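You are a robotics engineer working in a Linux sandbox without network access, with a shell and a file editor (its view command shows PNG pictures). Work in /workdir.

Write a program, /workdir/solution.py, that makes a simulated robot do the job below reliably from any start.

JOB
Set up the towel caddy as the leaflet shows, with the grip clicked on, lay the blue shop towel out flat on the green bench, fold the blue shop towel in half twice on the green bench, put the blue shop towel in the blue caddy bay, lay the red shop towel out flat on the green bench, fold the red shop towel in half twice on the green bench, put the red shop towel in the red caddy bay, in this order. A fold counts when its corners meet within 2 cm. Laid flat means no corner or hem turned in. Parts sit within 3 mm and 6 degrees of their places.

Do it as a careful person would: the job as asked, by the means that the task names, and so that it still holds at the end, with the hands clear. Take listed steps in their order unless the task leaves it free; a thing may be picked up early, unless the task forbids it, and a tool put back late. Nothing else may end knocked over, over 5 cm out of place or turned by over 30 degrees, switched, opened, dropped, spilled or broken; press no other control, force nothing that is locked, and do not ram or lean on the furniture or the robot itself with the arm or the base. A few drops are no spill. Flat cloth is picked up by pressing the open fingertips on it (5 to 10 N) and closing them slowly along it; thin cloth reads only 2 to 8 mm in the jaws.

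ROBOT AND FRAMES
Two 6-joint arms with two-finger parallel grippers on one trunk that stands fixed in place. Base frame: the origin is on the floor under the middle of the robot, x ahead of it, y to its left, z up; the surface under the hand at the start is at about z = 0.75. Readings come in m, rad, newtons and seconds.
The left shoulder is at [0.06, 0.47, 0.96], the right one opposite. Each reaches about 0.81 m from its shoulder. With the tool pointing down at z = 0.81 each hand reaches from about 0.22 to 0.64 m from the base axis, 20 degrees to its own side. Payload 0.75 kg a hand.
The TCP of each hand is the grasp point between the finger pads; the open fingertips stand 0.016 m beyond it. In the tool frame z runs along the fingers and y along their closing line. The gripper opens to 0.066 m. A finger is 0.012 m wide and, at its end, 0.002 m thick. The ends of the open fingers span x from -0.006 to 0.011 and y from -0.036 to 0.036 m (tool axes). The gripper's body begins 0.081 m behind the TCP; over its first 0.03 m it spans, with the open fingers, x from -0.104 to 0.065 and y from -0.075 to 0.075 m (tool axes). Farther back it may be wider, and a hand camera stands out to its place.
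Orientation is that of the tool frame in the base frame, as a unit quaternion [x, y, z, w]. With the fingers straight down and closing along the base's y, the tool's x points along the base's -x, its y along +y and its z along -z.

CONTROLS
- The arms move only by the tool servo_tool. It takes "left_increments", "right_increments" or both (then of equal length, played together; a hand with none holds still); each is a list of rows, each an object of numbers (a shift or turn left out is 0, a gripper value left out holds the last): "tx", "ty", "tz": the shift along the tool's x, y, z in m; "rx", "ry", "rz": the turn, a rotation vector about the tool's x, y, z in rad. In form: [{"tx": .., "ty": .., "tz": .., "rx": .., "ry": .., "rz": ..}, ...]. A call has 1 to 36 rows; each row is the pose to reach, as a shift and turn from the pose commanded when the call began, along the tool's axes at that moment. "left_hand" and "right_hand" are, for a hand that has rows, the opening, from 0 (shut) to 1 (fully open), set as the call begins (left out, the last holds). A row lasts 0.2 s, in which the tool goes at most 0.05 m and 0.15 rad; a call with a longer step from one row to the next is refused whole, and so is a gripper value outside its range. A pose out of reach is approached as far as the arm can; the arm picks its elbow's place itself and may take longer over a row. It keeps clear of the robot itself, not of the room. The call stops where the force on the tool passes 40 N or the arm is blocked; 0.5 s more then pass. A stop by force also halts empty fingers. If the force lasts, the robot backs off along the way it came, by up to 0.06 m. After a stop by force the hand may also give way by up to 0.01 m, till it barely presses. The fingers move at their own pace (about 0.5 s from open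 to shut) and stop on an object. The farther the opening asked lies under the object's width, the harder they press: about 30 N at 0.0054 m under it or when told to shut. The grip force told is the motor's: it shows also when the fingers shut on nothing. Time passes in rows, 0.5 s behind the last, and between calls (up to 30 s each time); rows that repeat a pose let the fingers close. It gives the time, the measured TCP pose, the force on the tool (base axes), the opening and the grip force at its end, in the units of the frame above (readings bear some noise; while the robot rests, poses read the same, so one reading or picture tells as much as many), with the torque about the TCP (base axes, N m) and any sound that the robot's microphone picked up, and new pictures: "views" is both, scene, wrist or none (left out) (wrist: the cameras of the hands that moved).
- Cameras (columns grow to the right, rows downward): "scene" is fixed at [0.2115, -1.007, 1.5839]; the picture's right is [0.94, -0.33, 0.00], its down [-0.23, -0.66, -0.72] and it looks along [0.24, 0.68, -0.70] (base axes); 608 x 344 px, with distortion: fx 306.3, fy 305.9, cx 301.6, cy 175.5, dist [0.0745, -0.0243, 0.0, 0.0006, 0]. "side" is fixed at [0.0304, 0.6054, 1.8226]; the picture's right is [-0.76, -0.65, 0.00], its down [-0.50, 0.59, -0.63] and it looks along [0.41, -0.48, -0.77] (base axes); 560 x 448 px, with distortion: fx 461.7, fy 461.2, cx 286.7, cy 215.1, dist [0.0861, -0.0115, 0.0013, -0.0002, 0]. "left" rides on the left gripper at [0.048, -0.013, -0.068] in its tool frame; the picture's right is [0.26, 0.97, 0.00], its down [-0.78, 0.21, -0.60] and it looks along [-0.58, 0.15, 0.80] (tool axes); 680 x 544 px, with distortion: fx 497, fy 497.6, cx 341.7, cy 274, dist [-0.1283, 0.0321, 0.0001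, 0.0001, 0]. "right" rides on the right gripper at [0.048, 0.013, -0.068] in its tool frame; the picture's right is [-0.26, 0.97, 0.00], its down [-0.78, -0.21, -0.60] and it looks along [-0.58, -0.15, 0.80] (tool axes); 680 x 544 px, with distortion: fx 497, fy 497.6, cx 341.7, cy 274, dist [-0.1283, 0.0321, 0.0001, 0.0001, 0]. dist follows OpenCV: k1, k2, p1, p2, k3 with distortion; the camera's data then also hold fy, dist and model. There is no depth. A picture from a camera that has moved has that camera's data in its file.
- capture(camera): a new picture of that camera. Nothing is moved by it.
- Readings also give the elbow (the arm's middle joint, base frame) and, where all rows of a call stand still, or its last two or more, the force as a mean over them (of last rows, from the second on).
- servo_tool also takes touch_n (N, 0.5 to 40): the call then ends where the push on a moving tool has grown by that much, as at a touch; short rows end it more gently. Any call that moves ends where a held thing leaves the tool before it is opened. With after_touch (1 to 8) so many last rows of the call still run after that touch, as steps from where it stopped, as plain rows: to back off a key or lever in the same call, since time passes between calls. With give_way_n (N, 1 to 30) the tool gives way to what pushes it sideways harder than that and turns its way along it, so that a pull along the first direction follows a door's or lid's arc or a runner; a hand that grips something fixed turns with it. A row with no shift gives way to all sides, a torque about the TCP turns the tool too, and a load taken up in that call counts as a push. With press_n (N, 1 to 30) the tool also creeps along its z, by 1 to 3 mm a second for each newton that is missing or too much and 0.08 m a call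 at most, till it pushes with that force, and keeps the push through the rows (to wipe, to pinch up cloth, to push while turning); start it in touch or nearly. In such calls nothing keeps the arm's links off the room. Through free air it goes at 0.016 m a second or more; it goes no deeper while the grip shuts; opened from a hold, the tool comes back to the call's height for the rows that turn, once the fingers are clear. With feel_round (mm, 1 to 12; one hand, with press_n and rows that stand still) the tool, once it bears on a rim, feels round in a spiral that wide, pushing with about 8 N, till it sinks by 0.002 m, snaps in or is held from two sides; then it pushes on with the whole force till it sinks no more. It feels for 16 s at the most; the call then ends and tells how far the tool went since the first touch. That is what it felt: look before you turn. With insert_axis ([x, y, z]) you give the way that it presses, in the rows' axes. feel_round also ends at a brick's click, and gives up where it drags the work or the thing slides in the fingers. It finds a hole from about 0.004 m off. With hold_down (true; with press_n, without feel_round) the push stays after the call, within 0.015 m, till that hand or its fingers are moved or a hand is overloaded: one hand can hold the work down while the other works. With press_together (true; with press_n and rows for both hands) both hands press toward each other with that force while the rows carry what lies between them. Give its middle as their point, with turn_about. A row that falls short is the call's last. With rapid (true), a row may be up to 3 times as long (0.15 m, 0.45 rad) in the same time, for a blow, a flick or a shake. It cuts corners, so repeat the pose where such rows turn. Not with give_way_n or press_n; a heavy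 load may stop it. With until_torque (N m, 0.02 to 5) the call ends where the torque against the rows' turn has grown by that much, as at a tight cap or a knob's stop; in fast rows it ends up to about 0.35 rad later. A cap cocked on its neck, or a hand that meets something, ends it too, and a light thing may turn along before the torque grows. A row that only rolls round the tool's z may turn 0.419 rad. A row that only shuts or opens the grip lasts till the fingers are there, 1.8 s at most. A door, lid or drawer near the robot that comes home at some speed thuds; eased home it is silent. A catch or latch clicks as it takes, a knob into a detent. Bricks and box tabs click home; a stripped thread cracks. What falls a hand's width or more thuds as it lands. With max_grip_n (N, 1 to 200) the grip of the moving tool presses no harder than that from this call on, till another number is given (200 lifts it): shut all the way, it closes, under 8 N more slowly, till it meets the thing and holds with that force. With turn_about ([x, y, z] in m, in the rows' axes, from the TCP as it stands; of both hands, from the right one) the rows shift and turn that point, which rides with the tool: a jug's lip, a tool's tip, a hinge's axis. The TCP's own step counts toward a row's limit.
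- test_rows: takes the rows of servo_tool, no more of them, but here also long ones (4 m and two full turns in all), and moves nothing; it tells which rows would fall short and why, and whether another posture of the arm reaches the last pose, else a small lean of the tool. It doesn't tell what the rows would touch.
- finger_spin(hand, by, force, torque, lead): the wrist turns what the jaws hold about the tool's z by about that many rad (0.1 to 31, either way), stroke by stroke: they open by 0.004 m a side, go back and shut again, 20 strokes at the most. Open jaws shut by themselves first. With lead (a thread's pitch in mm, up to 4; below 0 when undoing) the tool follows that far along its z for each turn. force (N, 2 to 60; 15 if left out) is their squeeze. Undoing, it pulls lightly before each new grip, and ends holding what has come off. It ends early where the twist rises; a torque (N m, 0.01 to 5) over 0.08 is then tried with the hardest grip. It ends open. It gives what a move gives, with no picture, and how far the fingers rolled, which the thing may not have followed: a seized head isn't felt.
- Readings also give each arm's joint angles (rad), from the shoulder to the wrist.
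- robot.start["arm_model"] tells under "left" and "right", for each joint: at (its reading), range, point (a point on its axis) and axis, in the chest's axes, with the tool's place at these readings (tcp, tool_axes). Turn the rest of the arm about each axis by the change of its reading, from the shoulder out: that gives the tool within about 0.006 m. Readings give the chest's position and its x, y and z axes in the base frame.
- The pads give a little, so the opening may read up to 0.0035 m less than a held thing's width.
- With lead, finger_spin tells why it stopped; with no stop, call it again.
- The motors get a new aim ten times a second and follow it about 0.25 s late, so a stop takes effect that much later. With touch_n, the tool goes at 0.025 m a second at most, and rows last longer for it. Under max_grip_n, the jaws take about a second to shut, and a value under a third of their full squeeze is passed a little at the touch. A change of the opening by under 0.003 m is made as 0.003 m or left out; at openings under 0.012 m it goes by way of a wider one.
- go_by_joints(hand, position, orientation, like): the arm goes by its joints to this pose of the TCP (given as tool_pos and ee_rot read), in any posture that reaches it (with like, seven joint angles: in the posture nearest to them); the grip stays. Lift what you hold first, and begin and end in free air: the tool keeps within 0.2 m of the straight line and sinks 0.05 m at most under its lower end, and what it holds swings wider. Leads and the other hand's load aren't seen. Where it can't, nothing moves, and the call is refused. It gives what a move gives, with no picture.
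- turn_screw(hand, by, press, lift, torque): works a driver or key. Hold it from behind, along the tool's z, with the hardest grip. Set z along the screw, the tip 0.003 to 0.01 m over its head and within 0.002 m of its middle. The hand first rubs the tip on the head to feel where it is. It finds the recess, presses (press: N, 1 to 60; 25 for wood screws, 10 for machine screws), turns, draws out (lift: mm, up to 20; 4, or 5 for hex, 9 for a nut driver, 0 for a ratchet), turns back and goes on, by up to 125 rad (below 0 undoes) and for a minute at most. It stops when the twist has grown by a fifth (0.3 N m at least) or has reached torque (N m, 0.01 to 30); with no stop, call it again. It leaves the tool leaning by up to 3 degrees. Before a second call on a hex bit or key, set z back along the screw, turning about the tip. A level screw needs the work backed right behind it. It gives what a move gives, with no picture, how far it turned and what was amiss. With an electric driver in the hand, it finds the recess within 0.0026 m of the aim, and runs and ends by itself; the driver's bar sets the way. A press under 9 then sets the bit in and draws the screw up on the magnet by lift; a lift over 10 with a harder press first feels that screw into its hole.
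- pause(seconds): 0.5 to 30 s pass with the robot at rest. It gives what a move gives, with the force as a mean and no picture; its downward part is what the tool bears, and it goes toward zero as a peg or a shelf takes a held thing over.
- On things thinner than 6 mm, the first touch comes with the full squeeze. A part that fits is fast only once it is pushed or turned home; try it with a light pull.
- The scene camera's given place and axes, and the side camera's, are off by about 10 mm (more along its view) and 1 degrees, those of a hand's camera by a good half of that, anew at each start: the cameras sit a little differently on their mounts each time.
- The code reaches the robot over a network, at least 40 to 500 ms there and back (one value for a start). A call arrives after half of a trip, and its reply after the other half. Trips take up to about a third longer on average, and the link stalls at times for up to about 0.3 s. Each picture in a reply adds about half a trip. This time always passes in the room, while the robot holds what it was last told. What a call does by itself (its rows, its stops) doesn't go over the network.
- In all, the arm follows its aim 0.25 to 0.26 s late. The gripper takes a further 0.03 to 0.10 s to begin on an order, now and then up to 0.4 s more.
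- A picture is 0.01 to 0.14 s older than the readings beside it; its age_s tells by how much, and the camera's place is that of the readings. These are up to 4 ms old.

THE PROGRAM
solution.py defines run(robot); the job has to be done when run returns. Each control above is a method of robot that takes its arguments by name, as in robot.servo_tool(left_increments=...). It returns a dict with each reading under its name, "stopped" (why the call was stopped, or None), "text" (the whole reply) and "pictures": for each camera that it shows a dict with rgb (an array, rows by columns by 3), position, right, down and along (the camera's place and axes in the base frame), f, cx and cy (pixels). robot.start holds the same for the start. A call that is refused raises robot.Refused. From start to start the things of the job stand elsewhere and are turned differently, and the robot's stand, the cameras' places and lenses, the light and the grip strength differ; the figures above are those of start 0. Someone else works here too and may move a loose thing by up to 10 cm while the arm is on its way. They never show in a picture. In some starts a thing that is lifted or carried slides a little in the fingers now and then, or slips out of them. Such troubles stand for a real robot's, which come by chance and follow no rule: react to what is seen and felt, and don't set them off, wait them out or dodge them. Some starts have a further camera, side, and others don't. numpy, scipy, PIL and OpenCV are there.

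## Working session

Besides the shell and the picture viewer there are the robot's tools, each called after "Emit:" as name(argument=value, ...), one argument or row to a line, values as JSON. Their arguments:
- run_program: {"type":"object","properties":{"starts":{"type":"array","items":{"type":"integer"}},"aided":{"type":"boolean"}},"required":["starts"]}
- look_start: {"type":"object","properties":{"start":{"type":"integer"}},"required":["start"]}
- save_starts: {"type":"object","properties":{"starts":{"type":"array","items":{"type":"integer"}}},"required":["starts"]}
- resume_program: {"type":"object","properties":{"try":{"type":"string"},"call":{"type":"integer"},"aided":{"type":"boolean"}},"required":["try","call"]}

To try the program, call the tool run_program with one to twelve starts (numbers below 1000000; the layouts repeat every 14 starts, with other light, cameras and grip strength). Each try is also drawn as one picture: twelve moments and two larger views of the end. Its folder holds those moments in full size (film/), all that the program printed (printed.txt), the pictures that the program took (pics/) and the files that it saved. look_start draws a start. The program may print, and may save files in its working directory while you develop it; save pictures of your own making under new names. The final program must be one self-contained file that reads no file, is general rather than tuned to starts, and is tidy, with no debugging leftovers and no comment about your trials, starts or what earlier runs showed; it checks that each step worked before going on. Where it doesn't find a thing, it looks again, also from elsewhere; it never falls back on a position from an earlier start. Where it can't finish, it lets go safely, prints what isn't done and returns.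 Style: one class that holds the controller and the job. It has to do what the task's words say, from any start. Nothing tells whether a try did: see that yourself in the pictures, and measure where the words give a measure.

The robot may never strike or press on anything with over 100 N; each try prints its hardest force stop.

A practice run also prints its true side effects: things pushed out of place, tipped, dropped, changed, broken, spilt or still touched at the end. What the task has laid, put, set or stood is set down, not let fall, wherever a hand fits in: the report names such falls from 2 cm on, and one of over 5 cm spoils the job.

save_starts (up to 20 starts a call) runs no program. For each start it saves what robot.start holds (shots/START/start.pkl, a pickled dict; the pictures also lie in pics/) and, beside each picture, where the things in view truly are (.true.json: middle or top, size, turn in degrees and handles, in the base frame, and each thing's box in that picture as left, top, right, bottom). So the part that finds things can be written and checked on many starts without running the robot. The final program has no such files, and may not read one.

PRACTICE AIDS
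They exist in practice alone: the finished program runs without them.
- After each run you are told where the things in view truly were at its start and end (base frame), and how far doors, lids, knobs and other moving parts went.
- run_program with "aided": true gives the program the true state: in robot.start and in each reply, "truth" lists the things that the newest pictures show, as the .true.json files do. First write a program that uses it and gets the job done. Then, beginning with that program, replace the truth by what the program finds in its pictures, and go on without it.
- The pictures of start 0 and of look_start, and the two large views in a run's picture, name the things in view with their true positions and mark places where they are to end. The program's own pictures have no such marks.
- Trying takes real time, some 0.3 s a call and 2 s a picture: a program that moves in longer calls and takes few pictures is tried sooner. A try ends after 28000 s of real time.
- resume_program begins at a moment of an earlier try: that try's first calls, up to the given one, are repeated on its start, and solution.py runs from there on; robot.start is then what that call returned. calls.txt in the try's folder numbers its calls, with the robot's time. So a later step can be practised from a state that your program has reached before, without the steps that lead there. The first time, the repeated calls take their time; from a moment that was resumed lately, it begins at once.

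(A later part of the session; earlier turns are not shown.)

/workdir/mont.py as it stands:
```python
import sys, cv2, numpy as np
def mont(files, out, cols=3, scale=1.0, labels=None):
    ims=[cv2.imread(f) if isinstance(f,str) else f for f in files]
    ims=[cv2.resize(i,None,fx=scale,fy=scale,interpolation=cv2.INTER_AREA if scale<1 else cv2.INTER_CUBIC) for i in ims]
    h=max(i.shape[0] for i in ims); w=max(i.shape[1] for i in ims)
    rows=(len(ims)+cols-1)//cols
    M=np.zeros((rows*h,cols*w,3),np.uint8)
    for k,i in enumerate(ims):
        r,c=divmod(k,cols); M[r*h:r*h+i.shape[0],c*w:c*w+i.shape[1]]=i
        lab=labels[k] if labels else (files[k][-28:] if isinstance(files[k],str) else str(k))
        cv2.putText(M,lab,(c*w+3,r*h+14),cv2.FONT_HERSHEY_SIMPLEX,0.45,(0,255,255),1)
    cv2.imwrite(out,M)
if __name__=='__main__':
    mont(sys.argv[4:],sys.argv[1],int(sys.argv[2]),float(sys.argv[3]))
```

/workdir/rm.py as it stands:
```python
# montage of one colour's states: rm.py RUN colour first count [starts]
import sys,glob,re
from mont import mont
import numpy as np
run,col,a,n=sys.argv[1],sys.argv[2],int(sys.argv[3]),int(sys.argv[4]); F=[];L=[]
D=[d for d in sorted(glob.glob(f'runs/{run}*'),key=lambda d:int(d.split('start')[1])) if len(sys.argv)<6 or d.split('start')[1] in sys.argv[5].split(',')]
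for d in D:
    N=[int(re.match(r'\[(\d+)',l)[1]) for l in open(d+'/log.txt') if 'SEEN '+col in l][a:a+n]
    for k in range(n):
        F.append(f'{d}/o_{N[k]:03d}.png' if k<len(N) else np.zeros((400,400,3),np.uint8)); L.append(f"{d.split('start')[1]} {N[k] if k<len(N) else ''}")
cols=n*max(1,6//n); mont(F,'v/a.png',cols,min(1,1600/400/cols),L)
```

```bash
cd /workdir && cat devrun.py && cat src/p3_vision.py | head -120
```

```text
import sys,pickle,time,os; sys.path.insert(0,'/workdir')
from job import *
del run
import job
np.set_printoptions(linewidth=200,suppress=True,precision=4,legacy='1.25')
r=np.radians
SKIP=('left_','right_','chest','time_s','stops so','left joints allow','right joints allow')
class Counting:
    """robot proxy that counts calls"""
    def __init__(s,robot,n=0): s._r=robot; s.n=n; s.start=robot.start; s.Refused=robot.Refused; s.truth=None; s.t=0
    def __getattr__(s,k):
        f=getattr(s._r,k)
        def g(*a,**kw):
            s.n+=1; o=f(*a,**kw)
            if o.get('truth'): s.truth=o['truth']
            s.t=o.get('time_s',s.t)
            odd=[l[:400] for l in o.get('text','').split('\n') if l and not l.startswith(SKIP)]
            if odd and k not in ('capture','test_rows'): print(f'[{s.n}] TEXT',odd,file=open('log.txt','a'))
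            return o
        return g
def tidy(x):
    if isinstance(x,np.ndarray): return tidy(x.tolist())
    if isinstance(x,(list,tuple)): return [tidy(y) for y in x]
    if isinstance(x,dict): return {k:tidy(y) for k,y in x.items()}
    if isinstance(x,(float,np.floating)): return float(f'{x:.3g}') if abs(x)<1 and abs(x)>=5e-4 else round(float(x),1)
    return x
class Dev(TowelJob):
    def log(s,*a):
        with open('log.txt','a') as f: print(f'[{s.robot.n} {s.robot.t:.0f}s]',*map(tidy,a),file=f)
    def save(s,name):
        d={k:v for k,v in s.__dict__.items() if k not in ('robot','state')}
        pickle.dump((d,s.robot.n),open(name+'.pkl','wb')); s.log('saved',name,'call',s.robot.n,time.strftime('%H:%M:%S'))
    @classmethod
    def load(c,robot,f):
        d,n=pickle.load(open(f,'rb')); s=c.__new__(c); s.chance=np.random.default_rng(0); s.__dict__.update(d); s.robot=Counting(robot,n); s.state=robot.start; return s
    def follow(s,paths,*a,**k):
        o=super().follow(paths,*a,**k)
        m={h:gap(p[-1],s.pose(h)) for h,p in paths.items()}
        if o or any(np.abs(x[:3]).max()>.005 for x in m.values()): s.log('MISS',o,{h:(x[:3]*1000).round().tolist() for h,x in m.items()})
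        return o
    def rel(s,pose):
        p=compose(invert(s.caddy),pose); return (p[0]*1000).round(1).tolist(),np.degrees(turn_of(p[1])).round(1).tolist()
    def txt(s): return txt(s)
    def seen(s,towel,views):
        t=s.robot.truth and s.true(towel.colour+' shop towel'); q=s.quad_of(towel)
        s.log('SEEN',towel.colour,'area',towel.area/SIDE**2,'sides',(q.sides*1000).round().astype(int),'blur',q.blurs.round(1),'doubt',[round(c.doubt,1) for c in s.corners_of(towel)[:5]],
              'TRUE',t and ((np.array(t['own_corners'])*1000-[0,0,750]).round().astype(int),t['lies_open'],t['top_z'],'maxd',round(1000*max(np.linalg.norm(np.subtract(a,b)) for a in t['own_corners'] for b in t['own_corners']))))
        cv2.imwrite(f'o_{s.robot.n:03d}.png',draw_towel(s,towel,views,t)); return towel
    def truth(s,tag):
        if not s.robot.truth: return
        s.robot.capture(camera='side' if s.has_side else 'scene')
        c=getattr(s,'colour','blue'); t=s.true(c+' shop towel')
        if t:
            C=np.array(t['own_corners'])*1000-[0,0,750]
            s.log('TRUE',tag,C.round().astype(int),t['lies_open'],t['top_z'],'maxd',round(max(np.linalg.norm(a-b) for a in C for b in C)))
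    has_side=False
    def find_towel(s,c,*a): s.colour=c; return super().find_towel(c,*a)
    def mark(s,part): s.save(getattr(part,'name',part).replace(' ','_'))
    def look(s,hand):
        v=super().look(hand); os.makedirs('views',exist_ok=True)
        pickle.dump((strip(v),s.caddy,getattr(s,'held',None),s.robot.truth),open(f'views/{s.robot.n:03d}.pkl','wb')); return v
    def true(s,name):
        T=s.robot.truth; T=T['things'] if isinstance(T,dict) else T
        for t in T:
            if t['name']==name: return t
import traceback
def guarded(f):
    def run(robot):
        try: f(robot)
        except Exception:
            open('log.txt','a').write(traceback.format_exc()); print('FAILED see log')
    return run
def tw(s,c='blue',cam='side'):
    o=s.robot.capture(camera=cam); t=s.true(c+' shop towel')
    s.log(c,t and (t['own_corners'],t['lies_open'],t['top_z'])); return t
def tip_pose(point,R,h=0.0):
    return (at(point,h)-R@[0.0039,0,0.0155],R)
def pinch(s,grips,opening=0.5,force=7,**kw):
    s.move({h:(p[0]+0.03*UP,p[1]) for h,p in grips.items()},grip={h:opening for h in grips})
    paths={h:[(p[0]+z*UP,p[1]) for z in (0.018,0.008,0.002,0,0,0,0)] for h,p in grips.items()}
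    s.follow(paths,forces={h:np.outer([0,0,0,.4,.8,1,1],-force*UP) for h in grips})
    for h in grips: s.log(h,'pressed',gap(grips[h],s.pose(h))*1000,s.state[h+'_contact_force'])
    s.hold(list(grips),1,grip={h:0 for h in grips},**kw)
    for h in grips: s.log(h,'shut',gap(grips[h],s.pose(h))*1000,s.width(h),s.state[h+'_gripper_force'])
def ortho(views,centre,half=0.24,step=0.0008,h=0.001):
    G=grid(np.array(centre[:2])-half,np.array(centre[:2])+half,step,h); acc=0; w=0
    for v in views:
        px=pixels_of(v,G); m=(sample(v.masks['seen'],px)>0.99)*(1.0 if v is views[0] else 1e-3)+1e-7; acc=acc+sample(v.rgb,px)*m[...,None]; w=w+m
    return np.ascontiguousarray(np.clip(acc/w[...,None],0,255).astype(np.uint8)[::-1,::-1,::-1])
def snap(s,hand,centre,c='blue',d=0.42,half=0.24,two=False):
    centre=at(centre,0); V=[]
    for spin in (3,-1.5 if hand=='right' else 1.5)[:1+two]:
        s.jump(hand,s.vantage(hand,centre,d,(0,0),spin)); V.append(s.look(hand))
    step=half/300; im=ortho(V,centre,half,step); t=s.robot.truth and s.true(c+' shop towel')
    if t:
        s.log(c,t['own_corners'],t['lies_open'],t['top_z'])
        for k,p in enumerate(t['own_corners']):
            u=(int((centre[1]+half-p[1])/step),int((centre[0]+half-p[0])/step)); cv2.circle(im,u,3,(0,255,255),1); cv2.putText(im,str(k),(u[0]+6,u[1]),0,0.4,(0,255,255))
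    cv2.imwrite(f'o_{s.robot.n:03d}.png',im); return t
def corners(s,c='blue'):
    C=np.array(s.true(c+' shop towel')['own_corners']); C[:,2]=.75; return C
def two(x,z,half,yc=0.0,lean=0,pitch=10):
    """both hands holding a hem along y, closing along x; lean>0: fingers point to +x. x,z are of the fingertips"""
    out={}
    for h,sd in (('left',1),('right',-1)):
        R=turn([0,-r(lean),0])@hand_down(-sd*np.pi/2,r(pitch)); out[h]=tip_pose([x,yc+sd*half],R,z)
    return out
def seq(*L): return {h:[l[h] for l in L] for h in L[0]}
def hemgrips(A,B,inward,inset=0.016,w=0.03,out=0.004,pitch=10):
    """A left corner, B right corner"""
    G={}; e=unit(B-A); n=np.cross(UP,e); n*=np.sign(n@inward)
    for h,P,d in (('left',A,e),('right',B,-e)):
        G[h]=tip_pose(P+d*inset+n*(w/2-out),hand_down(bearing(d),r(pitch)))
    return G
def scoop(s,h,edge_pt,n,R0,w=0.036,out=0.008,tilt=0,force=4,steps=4,still=1.0,log=True):
    """edge_pt on the hem, n inward. R0 vertical hand with tool y along +-n. tilt>0: fingers point inward."""
    R=turn(np.cross(n,UP)*r(tilt))@R0; y=R[:,1]*np.sign(R[:,1]@n)
    def at_width(wk):
        outer=at(edge_pt,0)+n*(-out+(w-wk)*(0.5+0.5*still)*np.cos(r(tilt)))
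        return (outer+y*wk/2-R@[.0039,0,.0155]+UP*.002*np.sin(r(tilt)),R)
    P=at_width(w); s.jump(h,(P[0]+.08*UP,R)); s.move({h:(P[0]+0.03*UP,R)},grip={h:w/JAW})
    s.follow({h:[(P[0]+z*UP,R) for z in (0.018,0.008,0.002,0,0,0)]},forces={h:np.outer([0,0,0,.4,.8,1],-force*UP)})
    s.log('pressed',gap(P,s.pose(h))[:3]*1000)
    if log: s.look(h)
    for wk in np.linspace(w,0.006,steps+1)[1:]:
        P=at_width(wk); s.follow({h:[P]},forces={h:-force*UP},grip={h:wk/JAW if wk>.0061 else 0},max_grip_n=30)
        if log and wk<w*.6 and wk>.0061: s.look(h)
    s.log('shut',gap(P,s.pose(h))[:3]*1000,s.width(h),s.state[h+'_gripper_force'])
    if log: s.look(h)
    return P
def tip_of(P): return P[0]+P[1]@[.0039,0,.0155]
def arc(P,d,D,lean=0,end=.008,pitch=0):
    out=[]
    for f,hh in ((.1,.11),(.3,.29),(.5,.40),(.7,.31),(.87,.16),(.97,.05),(1,0)):
        R=turn(np.cross(UP,d)*r(lean)*max(0,2*f-1))@P[1]@turn([0,-r(pitch)*min(1,2*f),0])
        out.append(tip_pose(tip_of(P)+d*D*f,R,hh*D+end*f))
    return out
def aim(s,hand,target,d,az,tilt,spin0=None):
    """tool pose whose camera looks at target from distance d, looking toward bearing az, tilt from vertical"""
    arm=s.arms[hand]; best=None
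    for spin in sorted(np.arange(-3.1,3.15,.15),key=lambda a:abs(wrap(a-(spin0 or 0)))):
        R=turn(-tilt*heading(az+np.pi/2))@turn([0,0,az+spin+np.pi/2])@np.diag([1.,-1,-1])
        P=compose((target-d*R[:,2],R),invert(arm.mount)); q=s.posture(hand,P,.1)
        body=P[0]+np.array(list(itertools.product((-.105,.07),(-.075,.075),(-.081,-.14))))@P[1].T
        tips=P[0]+np.array([[0,.036,.016],[0,-.036,.016]])@P[1].T
        if q is not None and s.clear_of_room(P) and body[:,2].min()>.835 and tips[:,2].min()>.80 and P[0][0]>.2: return P
def strip(v):
    import copy; w=copy.copy(v); w.rgb=np.clip(v.rgb,0,255).astype(np.uint8); w.masks={'seen':v.masks['seen']>0}; return w
def txt(s): return [l[:200] for l in s.state['text'].split('\n') if l and not l.startswith(SKIP)]
def cp(s,u,v,z,yaw=0,pitch=0):
    R=hand_down(r(yaw),r(pitch)); return compose(s.caddy,(np.array([u,v,z])/1000-R@[.0039,0,.0155],R))
def where(s,h='right'): return (tip_of(compose(invert(s.caddy),s.pose(h)))*1000).round(1)
def tr(s,*names):
    s.robot.capture(camera='side')
    for n in names:
        t=s.true(n); c=s.true('towel caddy'); s.log(n,t and ((np.array(t['centre'])-[*c['centre'][:2],.75])@turn([0,0,r(c['yaw']+90)])*1000,t['yaw']-c['yaw'],t['tilt'],t['foot_top_z']),c['centre'],c['yaw'])
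X=np.array([1.,0,0]); Y=np.array([0,1.,0])
def pat(s,h,p,force=8,yaw=0,pitch=0,z=.002):
    P=tip_pose(p,hand_down(r(yaw),r(pitch)),z)
    s.jump(h,raised(P,.07)); s.move({h:raised(P,.03)},grip={h:0})
    s.follow({h:[raised(P,z) for z in (.018,.008,.002,0,0,0,0)]},forces={h:np.outer([0,0,0,.4,.8,1,1],-force*UP)})
    s.log('pat',gap(P,s.pose(h))[:3]*1000); s.move({h:raised(P,.07)})
def cs(s,c='blue'):
    t=tw(s,c); C=np.array(t['own_corners']); return C
def slide(s,h,p0,yaw0,p1,yaw1,force=3,n=14,opening=1.0,z=.002):
    P=tip_pose(p0,hand_down(r(yaw0)),z); Q=tip_pose(p1,hand_down(r(yaw1)),z)
    s.jump(h,raised(P,.07)); s.move({h:raised(P,.03)},grip={h:opening})
    s.follow({h:[raised(P,z) for z in (.018,.008,.002,0,0)]},forces={h:np.outer([0,0,0,.5,1],-force*UP)})
    s.log('down',gap(P,s.pose(h))[:3]*1000)
    s.follow({h:[blend(P,Q,k/n) for k in range(1,n+1)]+[Q]},forces={h:-force*UP})
    s.log('slid',gap(Q,s.pose(h))*1000); s.move({h:raised(Q,.07)})
def low(point,R,h=0.0):
    """tool pose with the fingertips' middle over point and their lowest corner at height h"""
    P=tip_pose(point,R,h); return raised(P,.005*abs(R[2,0]))
def scoop2(s,G,n,w=0.036,out=0.008,tilt=4,force=4,steps=4,jump=True):
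    """G: hand -> (point on hem, R0)"""
    def at_width(h,wk):
        R=turn(np.cross(n,UP)*r(tilt))@G[h][1]
        return low(G[h][0]+n*(-out+w-wk/2),R,wk/2*np.sin(r(tilt)))
    P={h:at_width(h,w) for h in G}
    if jump:
        for h in G: s.jump(h,nudge(P[h],np.r_[0,.03*(1 if h=='left' else -1),.08,0,0,0]))
    s.move({h:raised(P[h],.03) for h in G},grip={h:w/JAW for h in G})
    s.follow({h:[raised(P[h],z) for z in (0.018,0.008,0.002,0,0,0)] for h in G},forces={h:np.outer([0,0,0,.4,.8,1],-force*UP) for h in G})
    s.log('pressed',[gap(P[h],s.pose(h))[:3]*1000 for h in G])
    for wk in np.linspace(w,0.006,steps+1)[1:]:
        P={h:at_width(h,wk) for h in G}; s.follow({h:[P[h]] for h in G},forces={h:-force*UP for h in G},grip={h:wk/JAW if wk>.0061 else 0 for h in G},max_grip_n=30)
    s.hold(list(G),2)
    s.log('shut',[(gap(P[h],s.pose(h))[:3]*1000,s.width(h)) for h in G])
    return P
def arc2(P,T,lean=20,end=.008,shape=((.1,.11),(.3,.29),(.5,.40),(.7,.31),(.87,.16),(.97,.05),(1,0))):
    a=tip_of(P); d=np.r_[(T-a)[:2],0]; D=np.linalg.norm(d)
    return [low(a+d*f,turn(np.cross(UP,d/D)*r(lean)*max(0,2*f-1))@P[1],hh*D+end*f) for f,hh in shape]
def views3(s,c=(.41,-.02),d=.42):
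    V=[]
    for h,L in (('left',(((-.3,.5),2.0),((-.35,-.45),0.5))),('right',(((-.3,-.5),-2.0),))):
        for slant,spin in L:
            P=s.vantage(h,at(c,0),d,slant,spin)
            s.log(h,slant,spin,P is not None and (compose(P,s.arms[h].mount)[0]))
            if P is not None and s.try_jump(h,P): V.append(s.look(h))
        s.park(h)
    return V
def views3(s,c=(.41,-.02),d=.43,h='left',park=True):
    V=[]
    for slant,spin in (((.3,.6),2.5),((-.6,.25),-1.0),((-.1,-.45),1.5)):
        P=s.vantage(h,at(c,0),d,slant,spin)
        s.log(h,slant,spin,P is not None and (compose(P,s.arms[h].mount)[0]-at(c,0)))
        if P is not None and s.try_jump(h,P): V.append(s.look(h))
    if park: s.park(h)
    step=.25/300; im=ortho(V,at(c,0),.25,step); t=tw(s)
    cv2.imwrite(f'o_{s.robot.n:03d}.png',im)
    return V,t
def cpinch(s,G,w=.026,inset=.018,pitch=15,force=6):
    """G: hand->(corner, inward angle)"""
    P={h:low(np.array([*c[:2],0])+inset*heading(a),hand_down(a,r(pitch))) for h,(c,a) in G.items()}
    for h in P: s.jump(h,raised(P[h],.09))
    pinch(s,P,w/JAW,force=force,max_grip_n=30)
    return P
def both(x,z,half,yaw,pitch=10,yc=-.02):
    return {h:tip_pose([x,yc+sd*half],hand_down(-sd*r(yaw),r(pitch)),z) for h,sd in (('left',1),('right',-1))}

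def draw_towel(s,towel,views,t=None,half=.2):
    c=towel.centre; step=half/200; im=ortho(views[::-1],c,half,step); im=np.clip(im*1.25,0,255).astype(np.uint8)
    uv=lambda p:(int(round((c[1]+half-p[1])/step-1)),int(round((c[0]+half-p[0])/step-1)))
    cols=cv2.applyColorMap(np.clip(towel.blur/7*255,0,255).astype(np.uint8)[:,None],cv2.COLORMAP_JET)[:,0]
    for p,q in list(zip(towel.outline,cols))[::5]: cv2.circle(im,uv(p),0,q.tolist(),-1)
    for k in s.corners_of(towel)[:5]:
        if k.doubt<5: u=uv(k.point); cv2.putText(im,f'{k.doubt:.1f}',(u[0]+4,u[1]+14),0,.4,(255,255,255))
    for k,p in enumerate(t['own_corners'] if t else []):
        u=uv(p); cv2.circle(im,u,3,(0,255,255),1); cv2.putText(im,str(k),(u[0]+5,u[1]-3),0,0.35,(0,255,255))
    cv2.putText(im,f'{c[0]:.2f},{c[1]:.2f}'+(f' {t["lies_open"]}' if t else ''),(5,392),0,.4,(255,255,255))
    return im
def tc(s,c='blue',tag=''):
    s.robot.capture(camera='side' if 'side' in s.robot.start.get('pictures',{'side':1}) or True else 'scene'); t=s.true(c+' shop towel')
    s.log('TRUE',tag,t and ((np.array(t['own_corners'])*1000-[0,0,750]).round().astype(int),t['lies_open'],t['top_z'])); return t and np.array(t['own_corners'])
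def iron(s,grips,inside=.036,reach=.058,tilt=-.03,force=3,steps=5,jump=False):
    def poses(w): return {h:s.hem_pose(g,inside-w/2,w/2*np.sin(abs(tilt)),tilt) for h,g in grips.items()}
    P=poses(.004)
    if jump:
        mid=np.mean([p[0] for p in P.values()],0)
        for h,p in P.items(): s.jump(h,(p[0]+.09*UP+.03*unit(p[0]-mid),p[1]))
    s.move({h:raised(p,.04) for h,p in P.items()},grip=dict.fromkeys(P,0.0))
    s.touch_down(P,force)
    for w in np.linspace(.004,reach,steps+1)[1:]:
        s.follow({h:[p] for h,p in poses(w).items()},forces=dict.fromkeys(P,-force*UP),grip=dict.fromkeys(P,w/JAW))
< truncated lines 246-341 >
..."fy", picture["f"]), picture["cy"]],
                         [0, 0, 1]])
        dist = np.array(picture.get("dist", [0.0] * 5))
        masks = self.classify(rgb)
        masks["seen"] = 255 - self.finger_shadow(lens, dist, arm.mount, self.width(hand), rgb.shape[:2])
        return self.update(SimpleNamespace(hand=hand, motors=motors, width=self.width(hand), lens=lens, dist=dist,
                                           rgb=np.clip(cv2.GaussianBlur(rgb, (0, 0), 0.6) + 0.5, 0, 255).astype(np.uint8),
                                           masks=masks))

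    @staticmethod
    def finger_shadow(lens, dist, mount, width, shape):
        """The pixels that the hand's own fingers hide."""
        mask = np.zeros(shape, np.uint8)
        for side in (-1, 1):
            outline = [(x, side * (width / 2 + y), z) for z, xs, ys in (
                (0.017, (-0.002, 0.0095), (-0.001, 0.003)), (-0.03, (-0.019, 0.019), (-0.001, 0.024)),
                (-0.055, (-0.028, 0.022), (-0.001, 0.034))) for x in xs for y in ys]
            edges = np.concatenate([np.linspace(a, b, 6) for a, b in itertools.combinations(outline, 2)])
            pixels = project(SimpleNamespace(lens=lens, dist=dist), mount, edges)
            cv2.fillConvexPoly(mask, cv2.convexHull(np.clip(pixels, -3000, 3000).astype(np.int32)), 255)
        return mask

    def look(self, hand):
        return self.make_view(hand, self.robot.capture(camera=hand)["pictures"][hand])

    def vantage(self, hand, target, distance, slant):
        """A reachable pose whose camera looks at the target, or None.

        slant is the camera's wished offset from above the target, as a share of its height.
        """
        arm = self.arms[hand]
        wished, easy = -unit([*slant, 1]), unit(target - at((0.34, 0.6 * arm.points[1][1]), 0.3))
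        for share in np.linspace(0, 1, 11):
            along, options = unit(wished + share * (easy - wished)), []
            for spin in np.arange(-3, 3.1, 0.3):
                right = unit(np.cross(heading(spin), along))
                rotation = np.array([right, np.cross(along, right), along]).T
                pose = compose((target - distance * along, rotation), invert(arm.mount))
                q = self.posture(hand, pose, 0.15) if self.clear_of_room(pose) and pose[0][0] > 0.2 else None
                if q is not None and abs(q[5]) < 2.6 and abs(q[3]) < 1.3:
                    options.append((abs(q[3]) + 0.3 * abs(q[5]), pose))
            if options:
                return min(options, key=lambda option: option[0])[1]
        return None

    @staticmethod
    def clear_of_room(pose):
        """Whether the gripper's body and camera keep off the bench, the leaflet and the side table."""
        x, y, z = np.vstack([body_of(pose), fingertips_of(pose)]).T
        return not ((z[:8] < BENCH_Z + 0.012).any() or (x > 0.8).any() or (y < -0.63).any()
                    or ((x > 0.64 + 0.45 * (z - BENCH_Z)) & (y < -0.15) & (z < 1.04)).any())

    @staticmethod
    def trace(view, camera, line, reach):
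        """Seeks a model edge across its projection. Returns its points, their pixels and normals."""
        pixels = project(view, camera, line.points)
        tangent = unit(project(view, camera, line.points + 1e-3 * line.tangent) - pixels)
        normal = tangent[:, ::-1] * [-1, 1]
        normal *= np.sign(((project(view, camera, line.points + 1e-3 * line.outward) - pixels)
                           * normal).sum(1))[:, None]
        steps = np.arange(-reach - 5, reach + 5.1, 0.5)
        across = pixels[:, None] + normal[:, None] * steps[:, None]
        count, rows = len(steps) - 20, np.arange(len(pixels))
        inside, outside = (sample(view.masks[kind], across) for kind in (line.inside, line.outside))
        colour = sample(view.rgb, across)
        contrast = np.linalg.norm(colour[:, 12:12 + count] - colour[:, 8:8 + count], axis=2)
        fits = np.minimum(np.mean([inside[:, k:k + count] for k in range(1, 7)], 0),
                          np.mean([outside[:, k:k + count] for k in range(14, 20)], 0)) > 0.75
        if line.inside == line.outside:
            fits &= contrast > 6
        best = np.argmax(fits * contrast * (1 - 0.5 * np.abs(steps[10:-10]) / reach), 1)
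        found = fits[rows, best] & ((line.points - camera[0]) @ camera[1][:, 2] > 0.03)
        window = colour[rows[:, None], best[:, None] + np.arange(4, 17)]
        window = window - window[:, :2].mean(1, keepdims=True)
        change = window[:, -2:].mean(1, keepdims=True)
        share = np.clip((window * change).sum(2) / ((change * change).sum(2) + 1e-6), 0, 1)
        shift = steps[best + 10] + (6.5 - share.sum(1)) / 2
        return line.points[found], (pixels + normal * shift[:, None])[found], normal[found]

    def fit_model(self, view, thing, model, reaches, spread):
        """Fits a thing's world pose to the edges in a view.
```

```bash
cd /workdir && for s in 78 84; do echo == $s; grep -nE "STATE|SEEN red|slide|pairs|towed|pinched|taut|hanging" runs/061_start$s/log.txt | awk '/STATE red/{f=1} f' | head -24 | cut -c1-260; done
```

```text
== 78
96:[265 497s] STATE red None
98:[265 497s] pairs [[1.9, [0.473, 0.359], [0.589, 0.308]], [3.2, [0.436, 0.327], [0.589, 0.308]], [3.3, [0.473, 0.359], [0.395, 0.227]]]
100:[271 508s] towed [[[-0.604, -1.9, 0.483], [483.6, 406.1, 751.2]]]
101:[279 521s] SEEN red area 0.319 sides [209, 153, 117, 138] blur [4.0, 10.8, 9.0, 0.7] doubt [0.3, 1.3, 1.5, 1.6, 2.5] TRUE [[[403, 212, 2], [458, 227, 1], [589, 322, 1], [486, 412, 1]], 0.32, 0.8, 'maxd', 217]
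103:[287 533s] slide left 13 -65.9 0.0 0.000715
104:[297 555s] SEEN red area 0.343 sides [213, 161, 120, 149] blur [4.5, 7.5, 0.7, 3.6] doubt [0.3, 1.4, 1.7, 2.1, 2.9] TRUE [[[275, 15, 1], [314, -6, 1], [511, -63, 5], [483, 81, 1]], 0.36, 0.794, 'maxd', 249]
105:[297 555s] STATE red None
107:[297 555s] pairs [[2.6, [0.478, 0.0818], [0.506, -0.0638]], [3.5, [0.478, 0.0818], [0.273, 0.0169]], [4.4, [0.431, 0.093], [0.506, -0.0638]]]
112:[306 571s] slide right 13 -10.9 0.0 -0.0
113:[315 586s] SEEN red area 0.371 sides [211, 164, 119, 180] blur [4.7, 7.7, 1.4, 1.2] doubt [0.6, 1.3, 1.5, 2.3, 2.8] TRUE [[[228, 32, 1], [262, 5, 1], [441, -120, 10], [443, 59, 1]], 0.38, 0.796, 'maxd', 262]
114:[315 586s] STATE red None
116:[315 586s] pairs [[2.5, [0.438, 0.0601], [0.439, -0.117]], [3.6, [0.226, 0.0339], [0.438, 0.0601]], [4.3, [0.394, 0.0813], [0.439, -0.117]]]
120:[324 601s] slide right 13 -0.218 0.0 0.0
121:[333 618s] SEEN red area 0.379 sides [209, 162, 124, 181] blur [5.2, 7.3, 1.2, 1.1] doubt [0.6, 1.3, 1.7, 2.5, 2.9] TRUE [[[226, 33, 1], [260, 8, 1], [447, -111, 9], [441, 68, 2]], 0.39, 0.795, 'maxd', 264]
122:[333 618s] STATE red None
124:[333 618s] pairs [[2.4, [0.436, 0.0691], [0.445, -0.108]], [4.0, [0.228, 0.0395], [0.436, 0.0691]], [4.3, [0.392, 0.0905], [0.445, -0.108]]]
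127:[341 634s] pinched [[[-1.9, -2.2, 0.791], 0.0018, 0.2], [[0.753, 1.9, 1.2], 0.0014, 0.55]]
128:[344 642s] taut 84.5 85.5
129:[345 644s] taut 90.5 91.2
130:[346 645s] taut 96.5 97.8
131:[347 646s] taut 102.5 102.4
132:[348 648s] taut 108.5 108.2
133:[349 649s] taut 114.5 114.6
134:[350 650s] taut 120.5 121.0
== 84
95:[265 419s] STATE red None
97:[265 419s] pairs [[2.2, [0.475, 0.358], [0.59, 0.309]], [3.3, [0.438, 0.326], [0.59, 0.309]], [3.3, [0.475, 0.358], [0.397, 0.225]]]
99:[271 428s] towed [[[-1.7, -2.1, -0.126], [485.4, 405.1, 751.2]]]
100:[279 439s] SEEN red area 0.318 sides [207, 151, 118, 138] blur [3.8, 11.2, 9.1, 0.7] doubt [0.1, 1.2, 1.5, 1.6, 2.4] TRUE [[[403, 212, 2], [458, 226, 1], [590, 320, 1], [486, 410, 1]], 0.32, 0.799, 'maxd', 216]
102:[287 448s] slide left 13 -65.9 0.0 0.0
103:[297 468s] SEEN red area 0.368 sides [209, 162, 120, 183] blur [5.0, 8.5, 1.2, 1.4] doubt [0.2, 2.1, 2.3, 2.3, 3.0] TRUE [[[279, 28, 2], [313, 1, 1], [496, -114, 10], [489, 68, 1]], 0.38, 0.795, 'maxd', 259]
104:[297 468s] STATE red None
106:[297 468s] pairs [[3.0, [0.487, 0.0683], [0.496, -0.112]], [4.1, [0.283, 0.033], [0.487, 0.0683]], [5.1, [0.44, 0.0848], [0.496, -0.112]]]
109:[306 480s] slide right 13 -2.8 0.0 -0.0
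110:[315 495s] SEEN red area 0.379 sides [214, 181, 106, 183] blur [4.7, 6.7, 0.8, 1.5] doubt [0.5, 1.0, 1.5, 1.9, 2.4] TRUE [[[231, 37, 1], [266, 11, 1], [449, -109, 9], [446, 73, 1]], 0.39, 0.793, 'maxd', 262]
111:[315 495s] STATE red None
113:[315 495s] pairs [[2.0, [0.445, 0.0731], [0.451, -0.107]], [3.6, [0.231, 0.0367], [0.445, 0.0731]], [3.8, [0.445, 0.0731], [0.35, -0.107]]]
116:[324 507s] slide right 13 -1.9 0.0 0.0006
117:[333 520s] SEEN red area 0.377 sides [203, 165, 122, 179] blur [5.2, 7.1, 1.1, 1.1] doubt [0.4, 1.0, 1.4, 2.2, 3.0] TRUE [[[221, 41, 1], [257, 15, 1], [441, -105, 9], [438, 72, 2]], 0.39, 0.793, 'maxd', 264]
118:[333 520s] STATE red None
120:[333 520s] pairs [[1.9, [0.436, 0.0722], [0.442, -0.104]], [3.4, [0.222, 0.0402], [0.436, 0.0722]], [3.8, [0.222, 0.0402], [0.442, -0.104]]]
123:[341 532s] pinched [[[-2.7, -2.3, 0.816], 0.0013, 0.2], [[1.4, 2.0, 1.6], 0.0016, 0.6]]
124:[344 540s] taut 83.9 84.8
125:[345 541s] taut 89.9 90.7
126:[346 542s] taut 95.9 96.1
127:[347 543s] taut 101.9 101.9
128:[348 544s] taut 107.9 108.5
129:[349 545s] taut 113.9 114.2
130:[350 546s] taut 119.9 120.4
```

```bash
cd /workdir && python3 rm.py 061 red 0 6 78,84,81,77 && echo ok
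```

```text
ok
```

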